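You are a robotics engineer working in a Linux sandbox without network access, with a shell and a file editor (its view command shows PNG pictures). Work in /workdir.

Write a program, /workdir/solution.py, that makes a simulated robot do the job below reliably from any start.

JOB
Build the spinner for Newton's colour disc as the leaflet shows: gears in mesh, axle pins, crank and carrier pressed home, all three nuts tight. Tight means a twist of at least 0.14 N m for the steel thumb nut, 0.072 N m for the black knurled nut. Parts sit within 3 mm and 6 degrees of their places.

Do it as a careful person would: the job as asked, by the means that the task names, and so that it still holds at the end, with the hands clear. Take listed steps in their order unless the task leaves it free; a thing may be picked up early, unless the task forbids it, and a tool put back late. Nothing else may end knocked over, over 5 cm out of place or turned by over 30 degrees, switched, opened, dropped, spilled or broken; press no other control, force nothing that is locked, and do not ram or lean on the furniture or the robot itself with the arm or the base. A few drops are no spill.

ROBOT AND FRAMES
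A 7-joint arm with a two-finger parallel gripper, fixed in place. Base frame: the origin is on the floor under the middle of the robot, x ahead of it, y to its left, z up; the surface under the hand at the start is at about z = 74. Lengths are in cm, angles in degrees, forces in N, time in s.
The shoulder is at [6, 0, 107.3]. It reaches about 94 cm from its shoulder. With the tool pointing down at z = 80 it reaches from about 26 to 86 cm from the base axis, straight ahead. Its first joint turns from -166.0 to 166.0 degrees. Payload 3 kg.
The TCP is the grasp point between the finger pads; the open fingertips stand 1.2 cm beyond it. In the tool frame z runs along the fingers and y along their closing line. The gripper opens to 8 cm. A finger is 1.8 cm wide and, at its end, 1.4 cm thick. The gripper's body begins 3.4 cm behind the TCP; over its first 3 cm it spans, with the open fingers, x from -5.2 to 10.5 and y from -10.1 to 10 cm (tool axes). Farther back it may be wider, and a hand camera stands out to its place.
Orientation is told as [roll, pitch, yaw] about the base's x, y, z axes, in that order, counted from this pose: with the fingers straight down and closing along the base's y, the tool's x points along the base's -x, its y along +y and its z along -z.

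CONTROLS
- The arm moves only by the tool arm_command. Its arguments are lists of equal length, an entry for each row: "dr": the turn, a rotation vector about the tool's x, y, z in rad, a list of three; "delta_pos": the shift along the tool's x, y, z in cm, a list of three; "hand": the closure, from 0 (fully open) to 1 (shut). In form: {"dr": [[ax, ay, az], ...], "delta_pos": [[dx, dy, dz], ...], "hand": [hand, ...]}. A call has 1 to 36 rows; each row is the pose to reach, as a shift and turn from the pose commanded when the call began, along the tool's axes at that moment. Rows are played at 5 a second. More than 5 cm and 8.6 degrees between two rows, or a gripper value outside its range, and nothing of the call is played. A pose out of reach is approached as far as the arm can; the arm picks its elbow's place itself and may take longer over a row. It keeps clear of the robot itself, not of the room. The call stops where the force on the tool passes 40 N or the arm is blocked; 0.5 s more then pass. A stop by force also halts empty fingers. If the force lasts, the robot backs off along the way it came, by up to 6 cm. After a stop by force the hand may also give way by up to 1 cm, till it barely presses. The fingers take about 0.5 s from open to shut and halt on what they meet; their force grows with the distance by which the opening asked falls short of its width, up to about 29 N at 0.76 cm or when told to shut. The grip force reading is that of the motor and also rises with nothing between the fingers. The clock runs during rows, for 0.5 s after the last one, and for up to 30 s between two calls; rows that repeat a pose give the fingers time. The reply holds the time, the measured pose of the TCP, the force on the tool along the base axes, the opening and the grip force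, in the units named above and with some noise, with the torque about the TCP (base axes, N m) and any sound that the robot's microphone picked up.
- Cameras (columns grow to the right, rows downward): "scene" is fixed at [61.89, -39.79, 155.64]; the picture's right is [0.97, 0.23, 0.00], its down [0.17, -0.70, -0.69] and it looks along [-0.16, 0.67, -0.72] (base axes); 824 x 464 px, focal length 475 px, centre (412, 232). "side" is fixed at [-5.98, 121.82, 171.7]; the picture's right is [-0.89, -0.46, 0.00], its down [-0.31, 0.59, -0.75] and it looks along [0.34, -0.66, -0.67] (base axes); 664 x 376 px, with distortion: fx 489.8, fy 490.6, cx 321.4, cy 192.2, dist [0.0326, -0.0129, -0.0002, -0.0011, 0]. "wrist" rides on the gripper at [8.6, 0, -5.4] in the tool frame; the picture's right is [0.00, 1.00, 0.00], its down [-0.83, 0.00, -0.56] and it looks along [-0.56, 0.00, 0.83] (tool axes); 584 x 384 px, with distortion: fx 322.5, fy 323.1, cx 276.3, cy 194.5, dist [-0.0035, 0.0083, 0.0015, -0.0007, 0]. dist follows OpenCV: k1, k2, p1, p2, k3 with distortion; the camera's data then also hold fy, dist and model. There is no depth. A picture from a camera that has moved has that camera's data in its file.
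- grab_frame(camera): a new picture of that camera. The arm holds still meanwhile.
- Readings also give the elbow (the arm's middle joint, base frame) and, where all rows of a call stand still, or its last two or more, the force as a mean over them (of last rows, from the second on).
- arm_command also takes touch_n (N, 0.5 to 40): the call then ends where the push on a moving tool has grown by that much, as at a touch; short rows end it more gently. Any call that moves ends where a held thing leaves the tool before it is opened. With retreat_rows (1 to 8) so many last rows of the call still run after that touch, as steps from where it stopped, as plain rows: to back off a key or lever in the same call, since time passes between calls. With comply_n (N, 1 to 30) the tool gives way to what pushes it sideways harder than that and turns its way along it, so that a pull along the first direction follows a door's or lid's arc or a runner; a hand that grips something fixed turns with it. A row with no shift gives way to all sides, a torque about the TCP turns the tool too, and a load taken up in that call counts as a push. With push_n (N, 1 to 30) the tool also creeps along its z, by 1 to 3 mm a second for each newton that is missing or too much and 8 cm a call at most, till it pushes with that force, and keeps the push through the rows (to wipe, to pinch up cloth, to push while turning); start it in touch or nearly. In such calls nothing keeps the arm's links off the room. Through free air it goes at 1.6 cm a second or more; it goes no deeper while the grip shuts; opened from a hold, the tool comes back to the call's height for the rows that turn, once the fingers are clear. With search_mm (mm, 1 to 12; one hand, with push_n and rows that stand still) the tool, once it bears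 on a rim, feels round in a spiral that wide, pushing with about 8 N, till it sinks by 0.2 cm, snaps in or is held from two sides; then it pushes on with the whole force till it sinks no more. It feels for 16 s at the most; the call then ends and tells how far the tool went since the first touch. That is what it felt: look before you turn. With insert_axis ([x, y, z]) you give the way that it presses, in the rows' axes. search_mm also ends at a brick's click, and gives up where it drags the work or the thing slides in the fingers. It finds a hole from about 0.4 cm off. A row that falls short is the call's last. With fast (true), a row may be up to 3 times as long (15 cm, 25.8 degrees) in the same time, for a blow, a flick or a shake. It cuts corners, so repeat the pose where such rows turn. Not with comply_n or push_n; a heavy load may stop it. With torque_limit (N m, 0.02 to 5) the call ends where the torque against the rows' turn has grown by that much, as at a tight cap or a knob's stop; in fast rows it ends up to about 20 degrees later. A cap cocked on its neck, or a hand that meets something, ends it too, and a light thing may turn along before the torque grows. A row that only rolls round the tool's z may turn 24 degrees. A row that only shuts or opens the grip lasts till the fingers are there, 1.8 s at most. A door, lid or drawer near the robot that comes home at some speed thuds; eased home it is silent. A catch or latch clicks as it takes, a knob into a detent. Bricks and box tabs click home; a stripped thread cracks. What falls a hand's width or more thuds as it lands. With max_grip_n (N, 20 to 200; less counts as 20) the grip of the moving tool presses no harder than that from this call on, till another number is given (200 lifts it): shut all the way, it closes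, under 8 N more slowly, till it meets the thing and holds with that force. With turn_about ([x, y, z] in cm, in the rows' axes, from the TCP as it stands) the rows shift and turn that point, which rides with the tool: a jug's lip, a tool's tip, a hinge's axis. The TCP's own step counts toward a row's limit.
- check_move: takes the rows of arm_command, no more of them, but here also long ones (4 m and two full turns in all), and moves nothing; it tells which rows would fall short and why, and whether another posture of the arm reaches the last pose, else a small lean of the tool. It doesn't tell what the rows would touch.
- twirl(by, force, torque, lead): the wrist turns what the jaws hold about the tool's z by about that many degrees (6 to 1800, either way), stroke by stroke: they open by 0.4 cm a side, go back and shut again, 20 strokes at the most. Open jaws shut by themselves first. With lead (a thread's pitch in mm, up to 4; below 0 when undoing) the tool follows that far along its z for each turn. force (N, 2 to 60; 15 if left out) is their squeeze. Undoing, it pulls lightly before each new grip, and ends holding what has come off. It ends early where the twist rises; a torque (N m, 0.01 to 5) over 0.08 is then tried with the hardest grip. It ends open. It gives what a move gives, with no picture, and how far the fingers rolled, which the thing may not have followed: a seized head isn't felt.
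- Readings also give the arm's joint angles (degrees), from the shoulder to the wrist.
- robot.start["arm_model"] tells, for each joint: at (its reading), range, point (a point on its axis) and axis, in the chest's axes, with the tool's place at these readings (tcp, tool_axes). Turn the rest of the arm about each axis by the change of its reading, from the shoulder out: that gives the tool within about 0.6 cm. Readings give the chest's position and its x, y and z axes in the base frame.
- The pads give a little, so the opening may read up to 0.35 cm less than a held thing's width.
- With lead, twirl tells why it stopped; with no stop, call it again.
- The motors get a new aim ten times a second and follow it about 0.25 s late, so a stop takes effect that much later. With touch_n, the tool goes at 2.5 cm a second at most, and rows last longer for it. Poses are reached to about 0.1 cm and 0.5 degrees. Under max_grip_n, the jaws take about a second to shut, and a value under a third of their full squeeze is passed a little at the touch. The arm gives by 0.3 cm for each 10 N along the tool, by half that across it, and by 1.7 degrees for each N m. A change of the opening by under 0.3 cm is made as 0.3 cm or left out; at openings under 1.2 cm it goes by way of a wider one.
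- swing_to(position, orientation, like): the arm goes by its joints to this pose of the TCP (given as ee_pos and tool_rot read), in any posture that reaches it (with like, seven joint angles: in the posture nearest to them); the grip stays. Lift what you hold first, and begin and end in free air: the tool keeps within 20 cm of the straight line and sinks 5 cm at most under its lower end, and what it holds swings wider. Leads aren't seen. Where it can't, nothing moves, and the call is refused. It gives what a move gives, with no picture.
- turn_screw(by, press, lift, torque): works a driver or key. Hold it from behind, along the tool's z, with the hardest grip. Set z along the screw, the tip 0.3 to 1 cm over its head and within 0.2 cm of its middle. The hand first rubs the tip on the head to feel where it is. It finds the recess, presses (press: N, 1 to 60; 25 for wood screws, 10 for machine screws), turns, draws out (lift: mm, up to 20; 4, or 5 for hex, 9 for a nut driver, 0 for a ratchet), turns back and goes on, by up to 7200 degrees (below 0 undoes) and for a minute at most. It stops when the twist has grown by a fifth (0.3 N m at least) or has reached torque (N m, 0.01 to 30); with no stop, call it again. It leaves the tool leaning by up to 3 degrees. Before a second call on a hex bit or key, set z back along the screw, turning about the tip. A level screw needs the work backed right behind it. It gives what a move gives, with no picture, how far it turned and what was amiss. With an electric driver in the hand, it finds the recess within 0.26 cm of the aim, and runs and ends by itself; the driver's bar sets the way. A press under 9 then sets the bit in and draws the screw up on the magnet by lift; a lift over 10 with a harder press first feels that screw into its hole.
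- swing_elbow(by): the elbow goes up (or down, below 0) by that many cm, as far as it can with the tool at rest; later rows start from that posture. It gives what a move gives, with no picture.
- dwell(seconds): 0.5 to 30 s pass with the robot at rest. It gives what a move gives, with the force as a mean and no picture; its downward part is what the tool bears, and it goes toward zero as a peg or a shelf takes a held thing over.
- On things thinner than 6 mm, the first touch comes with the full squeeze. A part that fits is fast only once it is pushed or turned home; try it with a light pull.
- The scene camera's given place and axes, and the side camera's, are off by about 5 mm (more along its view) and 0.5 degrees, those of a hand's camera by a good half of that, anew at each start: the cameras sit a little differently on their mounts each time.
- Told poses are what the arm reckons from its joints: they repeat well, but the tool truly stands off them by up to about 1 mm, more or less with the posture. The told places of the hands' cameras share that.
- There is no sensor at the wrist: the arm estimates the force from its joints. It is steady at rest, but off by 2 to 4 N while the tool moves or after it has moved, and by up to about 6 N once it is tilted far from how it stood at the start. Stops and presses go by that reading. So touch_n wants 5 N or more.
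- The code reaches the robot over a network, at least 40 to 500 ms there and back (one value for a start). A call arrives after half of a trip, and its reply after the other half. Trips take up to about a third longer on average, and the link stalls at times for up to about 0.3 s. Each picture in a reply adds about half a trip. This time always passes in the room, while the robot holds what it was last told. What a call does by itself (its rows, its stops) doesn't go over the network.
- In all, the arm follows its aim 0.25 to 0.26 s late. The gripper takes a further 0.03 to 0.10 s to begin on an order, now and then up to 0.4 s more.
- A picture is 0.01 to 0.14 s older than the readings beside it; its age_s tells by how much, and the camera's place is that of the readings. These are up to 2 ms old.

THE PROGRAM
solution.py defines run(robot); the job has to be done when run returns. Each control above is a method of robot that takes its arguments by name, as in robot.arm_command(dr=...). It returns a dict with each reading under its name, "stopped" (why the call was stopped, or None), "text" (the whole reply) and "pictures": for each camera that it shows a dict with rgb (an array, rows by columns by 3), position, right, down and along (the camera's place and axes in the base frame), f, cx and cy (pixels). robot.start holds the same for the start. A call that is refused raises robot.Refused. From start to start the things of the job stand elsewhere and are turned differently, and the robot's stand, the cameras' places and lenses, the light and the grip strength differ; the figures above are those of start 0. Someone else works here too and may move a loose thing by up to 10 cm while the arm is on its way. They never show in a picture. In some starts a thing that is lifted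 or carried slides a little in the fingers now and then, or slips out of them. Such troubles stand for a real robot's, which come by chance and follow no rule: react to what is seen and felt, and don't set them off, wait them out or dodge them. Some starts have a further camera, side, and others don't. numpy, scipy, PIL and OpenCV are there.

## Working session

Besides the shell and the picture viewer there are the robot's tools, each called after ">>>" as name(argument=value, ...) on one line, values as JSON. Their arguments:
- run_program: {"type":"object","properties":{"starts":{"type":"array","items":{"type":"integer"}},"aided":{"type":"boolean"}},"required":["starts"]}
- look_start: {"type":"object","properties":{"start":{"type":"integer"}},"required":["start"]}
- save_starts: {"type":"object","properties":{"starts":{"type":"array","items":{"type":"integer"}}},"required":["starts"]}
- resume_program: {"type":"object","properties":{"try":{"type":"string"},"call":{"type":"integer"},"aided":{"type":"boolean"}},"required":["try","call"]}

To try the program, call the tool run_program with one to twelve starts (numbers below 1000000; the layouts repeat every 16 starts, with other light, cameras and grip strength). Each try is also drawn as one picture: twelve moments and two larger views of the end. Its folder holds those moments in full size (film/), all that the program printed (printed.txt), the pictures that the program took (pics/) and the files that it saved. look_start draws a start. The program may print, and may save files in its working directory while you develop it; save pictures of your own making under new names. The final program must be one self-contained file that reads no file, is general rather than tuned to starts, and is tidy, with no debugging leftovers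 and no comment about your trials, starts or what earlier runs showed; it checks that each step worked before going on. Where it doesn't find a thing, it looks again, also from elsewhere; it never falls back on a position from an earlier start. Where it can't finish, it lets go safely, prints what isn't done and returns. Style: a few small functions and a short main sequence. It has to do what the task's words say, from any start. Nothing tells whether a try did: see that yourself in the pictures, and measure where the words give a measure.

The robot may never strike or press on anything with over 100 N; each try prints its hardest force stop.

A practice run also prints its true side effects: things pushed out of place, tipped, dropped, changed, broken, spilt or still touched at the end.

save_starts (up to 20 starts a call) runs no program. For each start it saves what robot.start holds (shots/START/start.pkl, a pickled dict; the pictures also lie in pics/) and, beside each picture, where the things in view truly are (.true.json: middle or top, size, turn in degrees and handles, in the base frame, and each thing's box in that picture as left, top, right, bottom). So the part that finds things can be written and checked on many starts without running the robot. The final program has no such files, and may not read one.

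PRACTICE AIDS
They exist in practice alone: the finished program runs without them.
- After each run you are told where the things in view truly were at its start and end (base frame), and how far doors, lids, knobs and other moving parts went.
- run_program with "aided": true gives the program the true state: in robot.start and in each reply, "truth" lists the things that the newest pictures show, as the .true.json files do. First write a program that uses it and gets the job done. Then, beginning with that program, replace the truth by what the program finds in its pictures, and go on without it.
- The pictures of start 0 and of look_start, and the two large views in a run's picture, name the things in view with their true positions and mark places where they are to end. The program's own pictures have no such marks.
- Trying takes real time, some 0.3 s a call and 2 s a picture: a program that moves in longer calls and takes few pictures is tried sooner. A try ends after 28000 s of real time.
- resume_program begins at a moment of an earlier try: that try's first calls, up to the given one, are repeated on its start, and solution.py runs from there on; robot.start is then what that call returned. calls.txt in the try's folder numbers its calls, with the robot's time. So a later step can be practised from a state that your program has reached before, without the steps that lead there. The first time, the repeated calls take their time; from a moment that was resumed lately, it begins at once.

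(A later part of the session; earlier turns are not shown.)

```bash
cd /workdir && cat build.sh && wc -l src/*.py && cat src/a_model.py
```

```text
cat src/a_model.py src/b_vision.py src/c_arm.py src/d_job.py src/z_debug.py $1 > solution.py; python3 -m py_compile solution.py
  237 src/a_model.py
  219 src/b_vision.py
  168 src/c_arm.py
  539 src/d_job.py
   59 src/z_debug.py
 1222 total
"""Builds the spinner for Newton's colour disc, step by step as the leaflet shows.

Lengths are in cm, angles in degrees. A place is (x, y, yaw) in the robot's base frame.
Heights of parts are counted from the top of the board or base that they stand on.
"""
import copy
import itertools
from dataclasses import dataclass

import cv2
import numpy as np
from scipy import ndimage
from scipy.optimize import least_squares
from scipy.spatial.transform import Rotation

TABLE_Z = 74.0
BOARD_Z = TABLE_Z + 2.2
BASE_Z = TABLE_Z + 2.7
FINGERTIP = 1.25            # beyond the TCP
UP = np.array([0.0, 0.0, 1.0])


class Trouble(Exception):
    """The job can't go on."""


class Mishap(Trouble):
    """A step went wrong and can be tried anew."""


# ---------------------------------------------------------------- shapes of the kit

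def turned(points, yaw):
    """Points (x, y or x, y, z) turned about the vertical."""
    out = np.array(points, float)
    c, s = np.cos(np.radians(yaw)), np.sin(np.radians(yaw))
    out[..., :2] = out[..., :2] @ np.array([[c, s], [-s, c]])
    return out


def at(place, points, z=0.0):
    """Points (x, y, z) of a thing's own frame in the base frame."""
    return turned(points, place[2]) + [place[0], place[1], z]


def wrap(angle, period=360.0):
    return (angle + period / 2) % period - period / 2


def ring(radius, z, x=0.0, y=0.0):
    """An outline is an array of rows: a point and the direction of the edge there."""
    a = np.linspace(0, 2 * np.pi, int(np.clip(50 * radius, 16, 90)), endpoint=False)
    return np.c_[x + radius * np.cos(a), y + radius * np.sin(a), z + 0 * a, -np.sin(a), np.cos(a), 0 * a]


def line(start, end, step=0.3):
    start, way = np.array(start, float), np.subtract(end, start)
    count = max(2, int(np.linalg.norm(way) / step))
    points = start + way * (np.arange(count)[:, None] + 0.5) / count
    return np.c_[points, np.tile(way / np.linalg.norm(way), (count, 1))]


def box(half_x, half_y, z, y=0.0, step=0.3):
    corners = [(-half_x, y - half_y, z), (half_x, y - half_y, z), (half_x, y + half_y, z), (-half_x, y + half_y, z)]
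    return np.vstack([line(corners[k - 1], corners[k], step) for k in range(4)])


def teeth(count, z):
    """The flanks of a gear's teeth, with a tooth along x."""
    pitch = 0.1 * count
    foot = 0.175 if count > 20 else 0.135
    flanks = np.vstack([line((pitch + r0, side * w0, z), (pitch + r1, side * w1, z), 0.1) for side in (-1, 1)
                        for r0, w0, r1, w1 in ((-0.2, foot, 0.0, 0.13), (0.0, 0.13, 0.14, 0.07))])
    return np.vstack([np.c_[turned(flanks[:, :3], a), turned(flanks[:, 3:], a)] for a in np.arange(count) * 360 / count])


GREY, WOOD, GREEN = (130, 132, 130), (155, 120, 85), (38, 60, 50)
BLACK, STEEL, WHITE, BRASS = (38, 37, 40), (115, 115, 118), (175, 172, 170), (135, 105, 40)
RED, ORANGE, YELLOW, BLUE, MOTLEY = (145, 40, 36), (190, 98, 36), (165, 130, 30), (34, 60, 115), (90, 80, 90)
STUD_X, SPINDLE_X, PIN_X = 11.0, 6.06, 2.02


@dataclass
class Face:
    """A level face to look for: its height, outline, points that show its colour, and the turn after which it repeats."""
    z: float
    outline: np.ndarray
    skin: np.ndarray
    colour: tuple
    period: float = 0.0


def round_face(z, radius, bore, colour):
    outline = np.vstack([ring(radius, z), ring(bore, z)]) if bore else ring(radius, z)
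    return Face(z, outline, ring((radius + max(bore, 0.3)) / 2, z), colour)


def gear_face(count, z, colour):
    return Face(z, teeth(count, z), ring(0.1 * count - 0.45, z), colour, 360 / count)


def bridge_face(z):
    holes = [ring(r, z, side * x) for side in (-1, 1) for x, r in ((PIN_X, 0.32), (SPINDLE_X, 0.63), (STUD_X, 0.33))]
    skin = np.vstack([line((-12, y, z), (12, y, z), 1.0) for y in (-1, 1)])
    return Face(z, np.vstack([box(12.3, 1.4, z)] + holes), skin, STEEL, 180)


def crank_face(z):
    nose = ring(0.88, z)
    sides = [line((-3.6, y, z), (0, y, z), 0.2) for y in (-0.88, 0.88)]
    return Face(z, np.vstack([nose[nose[:, 0] > 0]] + sides), line((-2.2, 0, z), (0.5, 0, z)), RED, 360)


def disc_face(z):
    hub = round_face(z, 1.15, 0.3, BLACK)
    return Face(z, np.vstack([hub.outline, ring(4.9, z - 0.87)]), hub.skin, BLACK)


@dataclass(eq=False)
class Plate:
    """A board or the base."""
    name: str
    half: tuple         # half its length and width
    z: float            # its top in the base frame
    colour: tuple
    handles: list       # the studs or pegs (x, y, width, height of the TCP) by which it can be slid
    marks: tuple = ()   # outlines printed on it
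    patches: tuple = ()  # and their colours (x, y, radius, colour)

    @property
    def face(self):
        skin = box(self.half[0] - 0.6, self.half[1] - 0.3, 0, step=1.0)
        return Face(0, np.vstack([box(*self.half, 0, step=0.5), *self.marks]), skin, self.colour)

    @property
    def top(self):
        """Points all over its top."""
        x, y = np.meshgrid(*[np.linspace(-h, h, int(2 * h) + 1) for h in self.half])
        return np.c_[x.ravel(), y.ravel(), 0 * x.ravel()]

    def gap(self, place, points):
        """The least distance of points (x, y) from the plate at a place; 0 where one is over it."""
        return np.linalg.norm(np.maximum(abs(turned(points - place[:2], -place[2])) - self.half, 0), axis=-1).min()


BASE = Plate("base", (14, 6), BASE_Z, GREEN, [(-STUD_X, 0, 0.6, 3.7), (STUD_X, 0, 0.6, 3.7)],
             (box(5.0, 0.91, 0, y=-4.59, step=0.2), *(ring(r, 0, x) for x in (-SPINDLE_X, SPINDLE_X) for r in (1.03, 1.52))),
             ((-SPINDLE_X, 0, 1.4, RED), (SPINDLE_X, 0, 1.4, WHITE), *((x, -4.6, 0.9, (160, 135, 80)) for x in np.arange(-4, 4.1, 0.5))))
GEAR_BOARD = Plate("gear board", (13, 14), BOARD_Z, WOOD, [(0, -2, 1.8, 1.45)])
NUT_BOARD = Plate("nut board", (12.5, 14), BOARD_Z, WOOD, [(-3, -4, 0.5, 1.45)])
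PLATES = [BASE, GEAR_BOARD, NUT_BOARD]
STUDS = [(-STUD_X, 0.3, 0, 6.6), (STUD_X, 0.3, 0, 6.6)]


@dataclass(eq=False)
class Part:
    name: str
    board: Plate
    home: tuple         # its place on the board
    face: Face
    bulk: list          # the upright cylinders (x, radius, bottom, top) that it fills
    width: float        # where it is gripped
    grip_z: float       # the height of the TCP in the grip
    seat: tuple         # its place along the base, and how much higher it sits there than on the board
    travel: float       # the way from first touch to seat

    @property
    def overlap(self):
        """How far it can slide down in the fingers before it drops."""
        return max(top for x, _, _, top in self.bulk if abs(x) < 1) - self.grip_z + FINGERTIP


def gear(name, home, colour, seat, travel):
    return Part(name, GEAR_BOARD, home, gear_face(28, 1.6, colour), [(0, 3, 0.8, 1.6), (0, 1.4, 1.6, 2.7)], 2.65, 2.97, seat, travel)


def spindle(name, home, face, radius, grip_z, seat):
    bulk = [(0, 0.4, -1.7, 0), (0, 0.7, 0, face.z - 0.85), (0, radius, face.z - 0.85, face.z), (0, 0.4, face.z, 7.6)]
    return Part(name, GEAR_BOARD, home, face, bulk, 0.8, grip_z, (seat, 0), 1.7)


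PINS = [Part("axle pin", GEAR_BOARD, (x, -10.5), round_face(1.2, 0.7, 0, STEEL),
             [(0, 0.3, -1.6, 0), (0, 0.7, 0, 1.2), (0, 0.3, 1.2, 5.15)], 0.6, 2.55, (seat, 0), 1.6)
        for x, seat in ((-3.5, PIN_X), (-9.5, -PIN_X))]
DISC_SPINDLE = spindle("disc spindle", (9, -10.5), gear_face(12, 2.05, WHITE), 1.4, 4.7, SPINDLE_X)
SPACER = Part("spacer", GEAR_BOARD, (2.5, -10.5), round_face(0.95, 0.7, 0.33, ORANGE), [(0, 0.7, 0, 1)], 1.4, 1.4, (-PIN_X, 1.2), 3.95)
BLUE_GEAR = gear("blue gear", (8.5, -3), BLUE, (PIN_X, 0.4), 3.95)
YELLOW_GEAR = gear("yellow gear", (0, -2), YELLOW, (-PIN_X, 1.4), 2.95)
CRANK_SPINDLE = spindle("crank spindle", (-8.5, -3), gear_face(28, 3.95, RED), 3.0, 5.4, -SPINDLE_X)
PILLARS = [Part("pillar", NUT_BOARD, (x, -4), round_face(4.6, 0.8, 0.33, BLACK), [(0, 0.8, 0, 4.6)], 1.6, 3.7, (seat, 0), 6.6)
           for x, seat in ((-9, STUD_X), (-3, -STUD_X))]
BRIDGE = Part("bridge", GEAR_BOARD, (0, 8.5), bridge_face(1.6), [(x, 1.5, 1.0, 1.6) for x in np.linspace(-11, 11, 15)],
              2.8, 1.6, (0, 3.6), 3.0)
BUSHES = [Part("bush", NUT_BOARD, (x, -4), round_face(1.35, 1.0, 0.41, BRASS), [(0, 0.6, 0, 0.55), (0, 1, 0.55, 1.35)],
               2.0, 1.92, (seat, 4.65), 2.95) for x, seat in ((3, SPINDLE_X), (9, -SPINDLE_X))]
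THUMB_NUTS = [Part("thumb nut", NUT_BOARD, (x, -10.5), round_face(1.38, 1.1, 0.32, STEEL), [(0, 1.1, 0, 1.4)],
                   2.2, 1.5, (seat, 5.2), 1.4) for x, seat in ((-9, STUD_X), (-3, -STUD_X))]
CRANK = Part("crank", NUT_BOARD, (-6.4, 3.5), crank_face(2.05),
             [(0, 0.9, 0, 2.05), (-1.8, 0.9, 1.3, 2.05), (-3.5, 0.8, 1.3, 4.5)], 1.8, 2.0, (-SPINDLE_X, 6.2), 1.4)
CARRIER = Part("carrier", NUT_BOARD, (-7.5, 10), round_face(2.2, 1.7, 0, WHITE),
               [(0, 0.9, 0, 1.6), (0, 1.7, 1.6, 2.2), (0, 0.3, 2.2, 4.7)], 0.55, 3.55, (SPINDLE_X, 6.2), 1.4)
DISC = Part("colour disc", NUT_BOARD, (5.5, 7), disc_face(2.18), [(0, 5, 1.0, 1.3), (0, 1.15, 1.3, 2.2)],
            2.3, 2.65, (SPINDLE_X, 7.4), 2.5)
BLACK_NUT = Part("black nut", NUT_BOARD, (6, -10.5), round_face(1.38, 1.3, 0.32, BLACK), [(0, 1.3, 0, 1.4)],
                 2.6, 1.5, (SPINDLE_X, 9.6), 1.3)
PARTS = [*PINS, DISC_SPINDLE, SPACER, BLUE_GEAR, YELLOW_GEAR, CRANK_SPINDLE, *PILLARS, BRIDGE, *BUSHES, *THUMB_NUTS,
         CRANK, CARRIER, DISC, BLACK_NUT]
MATES = {BLUE_GEAR: (DISC_SPINDLE, DISC_SPINDLE.face), YELLOW_GEAR: (BLUE_GEAR, gear_face(12, 2.7, BLUE)),
         CRANK_SPINDLE: (YELLOW_GEAR, gear_face(12, 2.7, YELLOW))}


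LYING_GRIP = 5.2            # where along its shaft a fallen spindle is gripped
LYING_TILT = 10.0           # it rests on its pinion and its top end


def lying_point(along, aside=0.0):
    """A point of the fallen disc spindle, with x from where it is gripped towards its top."""
    return along - LYING_GRIP, aside, 0.4 + (7.6 - along) * np.sin(np.radians(LYING_TILT))


def lying_face():
    """The gleam along the spindle, and the faces of its pinion."""
    gleam = [line(lying_point(bottom, side * radius), lying_point(top, side * radius))
             for _, radius, bottom, top in DISC_SPINDLE.bulk for side in (-0.6, 0.6)]
    faces = [line(lying_point(along, -1.4), lying_point(along, 1.4), 0.15) for along in (1.2, 2.05)]
    skin = np.vstack([line(lying_point(1.65, -1.2), lying_point(1.65, 1.2)), line(lying_point(0), lying_point(7.6), 1.0)])
    return Face(0, np.vstack(gleam + faces), skin, (185, 185, 185), 360)


LYING = lying_face()


def solids(bulk, place, z):
    """For each cylinder of a thing at its place, points on its rims, wall and top."""
    return [np.vstack([at(place, ring(r, height, x)[::3, :3], z)
                       for r, height in [(radius / 2, top)] + [(radius, h) for h in np.linspace(bottom, top, 6)]])
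            for x, radius, bottom, top in bulk]
```

```bash
cd /workdir && cat src/b_vision.py
```

```text
# ---------------------------------------------------------------- seeing

def balanced(image):
    """The picture without its colour cast, which is taken from its greyer half."""
    rgb = image[::4, ::4].reshape(-1, 3)
    rgb = rgb[(rgb.min(1) > 45) & (rgb.max(1) < 250)]
    if len(rgb) < 100:
        return image
    ratios = rgb / rgb.mean(1, keepdims=True)
    greys = ratios[np.ptp(ratios, axis=1) < 0.25]
    return image / np.median(greys, axis=0) if len(greys) > 100 else image


class View:
    """A picture with its camera; mount is the camera's offset (shift, turn) from its told place."""

    def __init__(self, picture, mount=np.zeros(6)):
        self.image = balanced(picture["rgb"].astype(np.float32))
        self.lens = np.array([[picture["f"], 0, picture["cx"]], [0, picture.get("fy", picture["f"]), picture["cy"]], [0, 0, 1]])
        self.dist = np.array(picture.get("dist", np.zeros(5)), float)
        self.told_axes = Rotation.from_matrix(np.array([picture[k] for k in ("right", "down", "along")]).T).as_matrix()
        self.told_origin = np.array(picture["position"], float)
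        self.clear = np.ones(self.image.shape[:2], np.uint8)
        self.set_mount(mount)

    def behind(self, bodies):
        """The same view, without what these convex bodies hide."""
        view = copy.copy(self)
        view.clear = self.clear.copy()
        for points in bodies:
            hull = cv2.convexHull(self.pixels(points).astype(np.int32))
            cv2.fillConvexPoly(view.clear, hull, 0)
            cv2.polylines(view.clear, [hull], True, 0, 7)
        return view

    def set_mount(self, mount):
        self.axes = self.told_axes @ Rotation.from_rotvec(mount[3:6]).as_matrix()
        self.origin = self.told_origin + self.told_axes @ mount[:3]

    def pixels(self, points):
        q = (np.asarray(points, float) - self.origin) @ self.axes
        x, y = (np.clip(q[..., k] / np.maximum(q[..., 2], 1e-3), -2, 2) for k in (0, 1))
        k1, k2, p1, p2 = self.dist[:4]
        r = np.minimum(x * x + y * y, 2)
        gain = 1 + k1 * r + k2 * r * r
        x, y = x * gain + 2 * p1 * x * y + p2 * (r + 2 * x * x), y * gain + p1 * (r + 2 * y * y) + 2 * p2 * x * y
        return np.stack([x, y], -1) * np.diag(self.lens)[:2] + self.lens[:2, 2]

    def sees(self, pixels, margin=1.0):
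        size = np.array(self.image.shape[1::-1])
        column, row = np.moveaxis(np.clip(pixels, 0, size - 1).astype(int), -1, 0)
        return np.all((pixels > margin) & (pixels < size - 1 - margin), axis=-1) & (self.clear[row, column] > 0)

    def share(self, outline, place, z):
        """How much of an outline is in sight."""
        return self.sees(self.pixels(at(place, outline[:, :3], z))).mean()

    def colours(self, pixels):
        return cv2.remap(self.image, pixels.astype(np.float32), None, cv2.INTER_LINEAR, borderMode=cv2.BORDER_REPLICATE)

    def from_above(self, centre, z, half, step):
        """The level plane at height z round a centre, as a picture with columns along x and rows along y."""
        ticks = np.arange(-round(half / step), round(half / step) + 1) * step
        x, y = np.meshgrid(centre[0] + ticks, centre[1] + ticks)
        pixels = self.pixels(np.stack([x, y, z + 0 * x], -1))
        return self.colours(pixels), self.sees(pixels), ticks


def tints(rgb):
    """Brightness and two colour contrasts, with strong colours toned down."""
    r, g, b = np.moveaxis(np.log(np.asarray(rgb, np.float32) + 12), -1, 0)
    return np.stack([0.25 * (r + g + b), np.tanh(4 * (r - g)), np.tanh(3 * (g - b))], -1)


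def plate_sketch(plate, patches, step):
    """A plate with patches of colour (x, y, radius, colour) and a margin of table, as seen from above."""
    x, y = np.meshgrid(*[np.arange(-round((h + 2) / step), round((h + 2) / step) + 1) * step for h in plate.half])
    sketch = np.where(((abs(x) < plate.half[0]) & (abs(y) < plate.half[1]))[..., None], plate.colour, GREY)
    for px, py, radius, colour in patches:
        sketch[np.hypot(x - px, y - py) < radius] = colour
    return cv2.GaussianBlur(tints(sketch), (0, 0), 1.0)


def spot_plate(view, plate, patches, centre, half, yaws=range(0, 360, 5), step=0.6):
    """The rough place of a plate in a view, and how well it matches (0 to 1)."""
    top, seen, _ = view.from_above(centre, plate.z, half, step / 2)
    top[~seen] = np.median(view.image, axis=(0, 1))
    top = cv2.GaussianBlur(tints(top), (0, 0), 1.5)[::2, ::2]
    sketch, middle = plate_sketch(plate, patches, step), (len(top) - 1) / 2
    best = (np.r_[centre[:2], 0], 0.0)
    for yaw in yaws:
        level = cv2.warpAffine(top, cv2.getRotationMatrix2D((middle, middle), float(yaw), 1), top.shape[:2])
        _, score, _, corner = cv2.minMaxLoc(cv2.matchTemplate(level, sketch, cv2.TM_CCOEFF_NORMED))
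        if score > best[1]:
            offset = (corner + (np.array(sketch.shape[1::-1]) - 1) / 2 - middle) * step
            best = (np.r_[centre[:2] + turned(offset, yaw), yaw], score)
    return best


def stamp(points, weights, step):
    """Weighted points (x, y) as a filter kernel."""
    half = int(np.abs(points).max() / step) + 2
    kernel = np.zeros((2 * half + 1, 2 * half + 1), np.float32)
    cells = np.rint(points / step).astype(int) + half
    np.add.at(kernel, (cells[:, 1], cells[:, 0]), weights / len(points))
    return kernel


def edge_field(top):
    """For each cell the doubled direction of its colour edge as a vector, of length 1 at a clear edge."""
    soft = cv2.GaussianBlur(np.log(top + 15), (0, 0), 0.9)
    gx, gy = (cv2.Sobel(soft, cv2.CV_32F, *order) / 8 for order in ((1, 0), (0, 1)))
    power = (gx * gx + gy * gy).sum(-1) + 0.04 ** 2
    return (gy * gy - gx * gx).sum(-1) / power, -2 * (gx * gy).sum(-1) / power


def match_face(view, face, z, centre, reach, yaws=(0,)):
    """The best place for a face within reach of a centre, when its part stands at height z, and its score."""
    level = z + face.z
    half = reach + np.abs(face.outline[:, :2]).max() + 0.6
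    step = min(max(np.linalg.norm(view.origin - [*centre[:2], level]) / view.lens[0, 0], half / 170), 0.15)
    top, seen, ticks = view.from_above(centre, level, half, step)
    field = [part * seen for part in edge_field(top)]
    likeness = np.exp(-((tints(top) - tints(face.colour)) ** 2 * [1.2, 2.5, 2.5]).sum(-1)) * seen
    outside = np.hypot(*np.meshgrid(ticks, ticks)) > reach
    best = (np.r_[centre[:2], 0], -1.0)
    for yaw in yaws:
        points = at((*centre[:2], yaw), face.outline[:, :3], z) - view.origin
        points = (view.origin + points * (level - view.origin[2]) / points[:, 2:])[:, :2] - centre[:2]
        doubled = 2 * (np.arctan2(face.outline[:, 4], face.outline[:, 3]) + np.radians(yaw))
        edges = sum(cv2.filter2D(f, -1, stamp(points, w(doubled), step)) for f, w in zip(field, (np.cos, np.sin)))
        colour = cv2.filter2D(likeness.astype(np.float32), -1, stamp(turned(face.skin[:, :2], yaw), 1.0, step))
        in_sight = [max(view.share(points, (*centre[:2], yaw), z), 0.4) if reach < 5 else 1 for points in (face.outline, face.skin)]
        scores = np.where(outside, -1, edges / in_sight[0] * np.sqrt(np.clip(colour / in_sight[1], 0, 1)))
        row, column = np.unravel_index(scores.argmax(), scores.shape)
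        if scores[row, column] > best[1]:
            best = (np.array([centre[0] + ticks[column], centre[1] + ticks[row], yaw]), float(scores[row, column]))
    return best


def nearest_edges(view, outline, place, z, window):
    """For each outline point: the strongest edge across it within a window of pixels, the normal, and if there is one."""
    points = at(place, outline[:, :3], z)
    pixels = view.pixels(points)
    along = view.pixels(points + 0.01 * turned(outline[:, 3:], place[2])) - pixels
    along /= np.linalg.norm(along, axis=1, keepdims=True) + 1e-12
    across = np.c_[along[:, 1], -along[:, 0]]
    offsets = np.arange(-window - 2, window + 2.01, 0.25)
    grid = pixels[:, None] + across[:, None] * offsets[None, :, None]
    profile = sum(view.colours(grid + k * along[:, None]) for k in (-0.7, 0, 0.7)) / 3
    slope = 4 * np.linalg.norm(ndimage.gaussian_filter1d(profile, 2.5, axis=1, order=1), axis=2)[:, 7:-7]
    peak, rows = slope[:, 1:-1].argmax(1) + 1, np.arange(len(points))
    before, here, after = (slope[rows, peak + k] for k in (-1, 0, 1))
    shift = offsets[7:-7][peak] + 0.25 * np.clip((before - after) / np.minimum(2 * (before - 2 * here + after), -1e-6), -1, 1)
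    good = (here >= np.maximum(before, after)) & (here > 3) & view.sees(pixels, window + 2)
    return pixels + across * shift[:, None], across, good


def misfit(view, outline, place, z, edges):
    pixels, across, good = edges
    return ((view.pixels(at(place, outline[:, :3], z)) - pixels) * across).sum(1)[good]


def fit_outline(view, outline, place, z, windows=(2, 1.5)):
    """A place refined on the edges of an outline, and the share of what is in sight of it that lies on edges."""
    place = np.array(place, float)
    for window in windows:
        edges, start = nearest_edges(view, outline, place, z, window), place
        place = least_squares(lambda p: np.r_[misfit(view, outline, p, z, edges), (p - start) * [1, 1, 0.2]],
                              start, loss="cauchy", f_scale=window / 4).x
    hits = np.sum(abs(misfit(view, outline, place, z, edges)) < 0.8)
    return place, float(hits / len(outline) / max(view.share(outline, place, z), 0.2))


def yaws_of(face, yaw, spread):
    """The turns to try for a face: those within a spread of the expected one that look different."""
    spread = min(spread, face.period / 2)
    return yaw + np.linspace(-spread, spread, 1 + 2 * int(spread / (3.5 if face.period == 30 else 1.5)))


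def find_face(view, face, z, place, reach, spread=15):
    """The exact place of a face near an expected one, and its score."""
    found, score = match_face(view, face, z, place, reach, yaws_of(face, place[2], spread))
    return fit_outline(view, face.outline, found, z)[0], score


def find_rise(view, face, z, place, rises, spread):
    """How much higher than expected a face stands over its place; with its exact place there, and its score."""
    tries = [(*match_face(view, face, z + rise, place, 0.16, yaws_of(face, place[2], spread)), rise) for rise in rises]
    found, score, rise = max(tries, key=lambda t: t[1] - 0.03 * abs(t[2]))
    found = fit_outline(view, face.outline, found, z + rise)[0]
    sight = np.r_[found[:2], z + rise + face.z] - view.origin
    back = (found - place)[:2] @ sight[:2] / (sight[:2] @ sight[:2])
    return rise - back * sight[2], found - [*(back * sight[:2]), 0], score


def find_plate(view, plate, place, reach, turn):
    """The exact place of a plate within a reach and a turn of an expected one, and the share of its outline found."""
    if reach:
        place = match_face(view, plate.face, plate.z, place, reach, place[2] + np.arange(-turn, turn + 0.1, 0.5))[0]
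    return fit_outline(view, plate.face.outline, place, plate.z, (3, 2, 1.5))


def fit_mount(views, place):
    """The hand camera's offset and the base's place that agree best with views of the bare base."""
    outline, guess = BASE.face.outline, np.r_[np.zeros(6), place]
    edges = [nearest_edges(v, outline, find_plate(v, BASE, place, 1.5, 3)[0], BASE_Z, 1.5) for v in views]

    def errors(values, scale):
        for view in views:
            view.set_mount(values[:6])
        pixels = np.concatenate([misfit(v, outline, values[6:], BASE_Z, e) for v, e in zip(views, edges)])
        return np.r_[scale * np.arctan(pixels / scale), values[:3] / 0.5, values[3:6] / 0.005]
    for scale in (10, 1.5, 0.4):
        fit = least_squares(errors, guess, x_scale="jac", args=(scale,))
        guess = fit.x
    return guess[:6], guess[6:], float(np.median(abs(fit.fun)))
```

```bash
cd /workdir && cat src/c_arm.py src/z_debug.py
```

```text
# ---------------------------------------------------------------- moving

FINGERS_DOWN = np.diag([-1.0, 1.0, -1.0])
STIFFNESS = 25.0            # N for each cm that the arm gives upward
REACH = 79.0                # from the shoulder, level, with the fingers down
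WRIST_TURNS = (-100, 188)   # the hand's yaw against its bearing from the shoulder


def tool_axes(yaw, lean=0.0):
    """The tool's axes; with a lean above 0 the fingers point towards the camera's side."""
    return Rotation.from_euler("xyz", [0, lean, yaw], degrees=True).as_matrix() @ FINGERS_DOWN


def heading(yaw):
    return turned([1.0, 0.0, 0.0], yaw)


def hand_boxes(opening):
    """One half of the hand as boxes in its own axes: finger, body, the block behind it, camera, bracket and wrist."""
    gap = opening / 2
    return np.array([[(-0.9, gap, -0.7), (0.9, gap + 1.4, FINGERTIP)], [(-1.1, gap, -3.5), (1.1, gap + 2.4, -0.7)],
                     [(-2.1, 0, -6), (2.1, 10.2, -3.4)], [(-3, 0, -12), (3, 10.4, -6)], [(-5.2, 0, -8.2), (0, 1.7, -4.7)],
                     [(7.2, 0, -8.5), (10.9, 1.5, -4.8)], [(0, 0, -10), (8, 0.7, -6.5)], [(-5, 0, -25), (5, 5, -12)]])


def clearance(points, tcp, axes, opening):
    """The least distance from points to the hand."""
    boxes, local = hand_boxes(opening), (points - tcp) @ axes
    local[:, 1] = abs(local[:, 1])
    beyond = np.maximum(np.maximum(boxes[:, None, 0] - local, local - boxes[:, None, 1]), 0)
    return np.linalg.norm(beyond, axis=2).min()


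class Arm:
    """The robot's arm, moved by absolute poses: a position, a yaw and a lean."""

    def __init__(self, robot):
        self.robot = robot
        self.shoulder = np.add(robot.start["chest position"], robot.start["arm_model"]["point"][0])
        self.hand = 1 - robot.start["opening"] / 8
        self.mount = np.zeros(6)
        self.heard = ""     # since the last grip
        self.read(robot.start)
        self.aim_here()

    def read(self, reply):
        self.reply = reply
        self.position = np.array(reply["ee_pos"], float)
        self.axes = Rotation.from_euler("xyz", reply["tool_rot"], degrees=True).as_matrix() @ FINGERS_DOWN
        self.force = np.array(reply["wrist_force"], float)
        self.opening = reply["opening"]
        self.heard += "".join(row for row in reply["text"].splitlines() if row.startswith("heard"))

    def aim_here(self):
        """Takes the measured pose as the commanded one."""
        self.aim, self.aim_axes = self.position.copy(), self.axes.copy()
        _, self.lean, yaw = self.reply["tool_rot"]
        self.yaw = self.unwound(yaw, self.position)

    def distance(self, position):
        return np.hypot(position[0] - self.shoulder[0], position[1] - self.shoulder[1])

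    def bearing(self, position):
        return np.degrees(np.arctan2(position[1] - self.shoulder[1], position[0] - self.shoulder[0]))

    def unwound(self, yaw, position):
        """The same yaw, counted so that the wrist gets there without passing its stop."""
        middle = self.bearing(position) + np.mean(WRIST_TURNS)
        return middle + wrap(yaw - middle)

    def turns_to(self, yaw, position):
        return WRIST_TURNS[0] <= self.unwound(yaw, position) - self.bearing(position) <= WRIST_TURNS[1]

    def play(self, rows, **options):
        """Plays rows (x, y, z, yaw, lean); tells whether they ran to their end."""
        self.read(self.robot.arm_command(
            dr=[Rotation.from_matrix(self.aim_axes.T @ tool_axes(*row[3:])).as_rotvec().tolist() for row in rows],
            delta_pos=[((row[:3] - self.aim) @ self.aim_axes).tolist() for row in rows],
            hand=[self.hand] * len(rows), **options))
        stopped, end = self.reply["stopped"], rows[-1]
        if stopped and ("row's line" not in stopped or end[3] != self.yaw):
            self.aim_here()
            return False
        way = end[:3] - self.aim
        self.aim = self.aim + way * (((self.position - self.aim) @ way) / max(way @ way, 1e-9) if stopped else 1)
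        self.aim_axes, (self.yaw, self.lean) = tool_axes(*end[3:]), end[3:]
        if "push_n" in options:
            self.aim[2] = self.position[2] - self.force[2] / STIFFNESS
        return not stopped

    def rows_to(self, start, position, yaw=None, lean=None, step=4.0):
        """Rows on the straight way from one pose to another, so many cm apart."""
        end = np.r_[position, start[3] if yaw is None else self.unwound(yaw, position), start[4] if lean is None else lean]
        count = int(max(np.linalg.norm(end[:3] - start[:3]) / step, np.linalg.norm(end[3:] - start[3:]) / 7.5)) + 1
        return [start + (end - start) * k / count for k in range(1, count + 1)]

    @property
    def pose(self):
        return np.r_[self.aim, self.yaw, self.lean]

    def follow(self, rows, **options):
        """Plays any number of rows, in calls that turn by less than half a turn."""
        while rows:
            count = len(list(itertools.takewhile(lambda row: abs(row[3] - self.yaw) < 170, rows[:36])))
            if not self.play(rows[:count], **options):
                return False
            rows = rows[count:]
        return True

    def move(self, position, yaw=None, lean=None, step=4.0, **options):
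        """Goes straight to a pose; tells whether it got there without a stop."""
        return self.follow(self.rows_to(self.pose, position, yaw, lean, step), **options)

    def hop(self, position, yaw=None, lean=None, height=0.0):
        """Goes through free air: up to a height, across, and down to a pose."""
        if self.distance(position) > REACH + 1.2:
            raise Mishap("the place is out of reach")
        height = max(height, self.aim[2], position[2])
        rows = self.rows_to(self.pose, np.r_[self.aim[:2], height], step=3)
        rows += self.rows_to(rows[-1], np.r_[position[:2], height], yaw, lean)
        rows += self.rows_to(rows[-1], position, step=3)
        if not self.follow(rows):
            raise Mishap("the arm was stopped on its way: " + self.reply["stopped"])
        self.settle(0.25)

    def settle(self, tolerance=0.035):
        """Corrects what friction and earlier contacts leave between the commanded and the measured pose."""
        wanted, axes = self.pose, tool_axes(self.yaw, self.lean)
        for _ in range(4):
            miss = (wanted[:3] - self.position) * [1, 1, 0.5]
            if np.linalg.norm(miss) < tolerance and Rotation.from_matrix(axes @ self.axes.T).magnitude() < 0.004 + tolerance / 30:
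                break
            self.aim, self.aim_axes = self.position.copy(), self.axes.copy()
            turn = Rotation.from_matrix(axes @ self.axes.T).magnitude()
            if np.linalg.norm(wanted[:3] - self.aim) > 4 or turn > 0.13:
                self.aim_here()
                raise Mishap("the arm did not reach its pose")
            self.play([wanted])

    def push(self, force, rows, **options):
        """Presses straight down with a force through some rows."""
        return self.follow(rows, push_n=force, insert_axis=(-UP @ self.aim_axes).tolist(), **options)

    def ease(self):
        """Takes the push off what the hand bears on."""
        if self.force[2] > 5:
            self.move(self.aim + UP * self.force[2] / STIFFNESS, step=0.5)
            self.aim[2] = self.position[2]

    def open_to(self, width):
        """Sets the opening for the next move."""
        self.hand = float(np.clip(1 - width / 8, 0, 1))

    def grip(self, width):
        self.open_to(width)
        self.play([self.pose])
        self.heard = ""

    def holds(self, width):
        return self.hand == 1 and abs(self.opening - width + 0.1) < 0.33

    def look(self):
        """A picture of the hand camera, without what the fingers hide."""
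        view = View(self.robot.grab_frame(camera="wrist")["pictures"]["wrist"], self.mount)
        corners = [np.array(list(itertools.product(*finger.T))) for finger in hand_boxes(self.opening)[:2]]
        return view.behind([self.position + (points * [1, side, 1]) @ self.axes.T for points in corners for side in (-1, 1)])


np.set_printoptions(precision=2, suppress=True, linewidth=200)
import pickle as _pk, base64 as _b64
_LOG = open("log.txt", "w")
_N = [0]
def LOG(*a):
    print(*[round(x, 2) if isinstance(x, float) else x for x in a], file=_LOG, flush=True)
def SAID(arm):
    skip = ('time_s','ee_pos','tool_rot','wrist_force','wrist_torque','opening','finger_force','joint angles','elbow',"joints allow a turn about the tool's z of",'chest position','chest axes','mean force','mean torque')
    t = " | ".join(l for l in arm.reply["text"].split("\n") if l.split(":")[0] not in skip)
    for a, b in (("the force on the tool changed by as much as was asked; the commanded pose now lies on the row's line, as far along as the tool got", "touch"), ("; the commanded pose is now the measured one", " [meas]"), ("the tool went since the first touch", "went"), ("stopped in row", "stop")):
        t = t.replace(a, b)
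    return f"#{_N[0]} t={arm.reply['time_s']} {t}"
Hold.__repr__ = lambda s: f"hold({s.offset},{s.below:.2f},{s.turn:.1f})"
class _Counted:
    def __init__(s, r): s._r = r; s.start = r.start; s.Refused = r.Refused
    def __getattr__(s, k):
        f = getattr(s._r, k)
        def call(**kw):
            _N[0] += 1
            return f(**kw)
        return call
def _enc(x):
    if isinstance(x, Part): return ("P", PARTS.index(x)) if x in PARTS else ("N", x.name)
    if isinstance(x, Plate): return ("L", PLATES.index(x))
    if isinstance(x, dict): return {_enc(k): _enc(v) for k, v in x.items()}
    if isinstance(x, list): return [_enc(v) for v in x]
    if isinstance(x, Hold): return ("H", _enc(dict(x.__dict__)))
    return x
def _dec(x):
    if isinstance(x, tuple) and len(x) == 2 and isinstance(x[0], str) and x[0] == "P": return PARTS[x[1]]
    if isinstance(x, tuple) and len(x) == 2 and isinstance(x[0], str) and x[0] == "H": return Hold(**_dec(x[1]))
    if isinstance(x, tuple) and len(x) == 2 and isinstance(x[0], str) and x[0] == "L": return PLATES[x[1]]
    if isinstance(x, dict): return {_dec(k): _dec(v) for k, v in x.items()}
    if isinstance(x, list): return [_dec(v) for v in x]
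    return x
def MARK(bench, name):
    st = dict(n=_N[0], bench={k: _enc(v) for k, v in bench.__dict__.items() if k not in ("robot", "arm", "views")},
              arm={k: v for k, v in bench.arm.__dict__.items() if k not in ("robot", "reply")})
    _pk.dump(st, open(f"state_{_N[0]:04d}.pkl", "wb"))
    LOG(f"== {name} #{_N[0]} t={bench.arm.reply['time_s']}")
def RESTORE(robot, blob):
    st = _pk.loads(_b64.b64decode(blob))
    _N[0] = st["n"]
    bench = Bench.__new__(Bench); arm = Arm.__new__(Arm)
    bench.robot = arm.robot = _Counted(robot); bench.arm = arm
    bench.__dict__.update({k: _dec(v) for k, v in st["bench"].items()}); arm.__dict__.update(st["arm"])
    arm.reply = robot.start
    return bench
_run, _fit = run, fit
def fit(bench, part):
    MARK(bench, part.name)
    return _fit(bench, part)
def run(robot):
    try:
        _run(_Counted(robot))
    except Exception:
        import traceback; LOG(traceback.format_exc()[-1500:]); print("CRASH")
```

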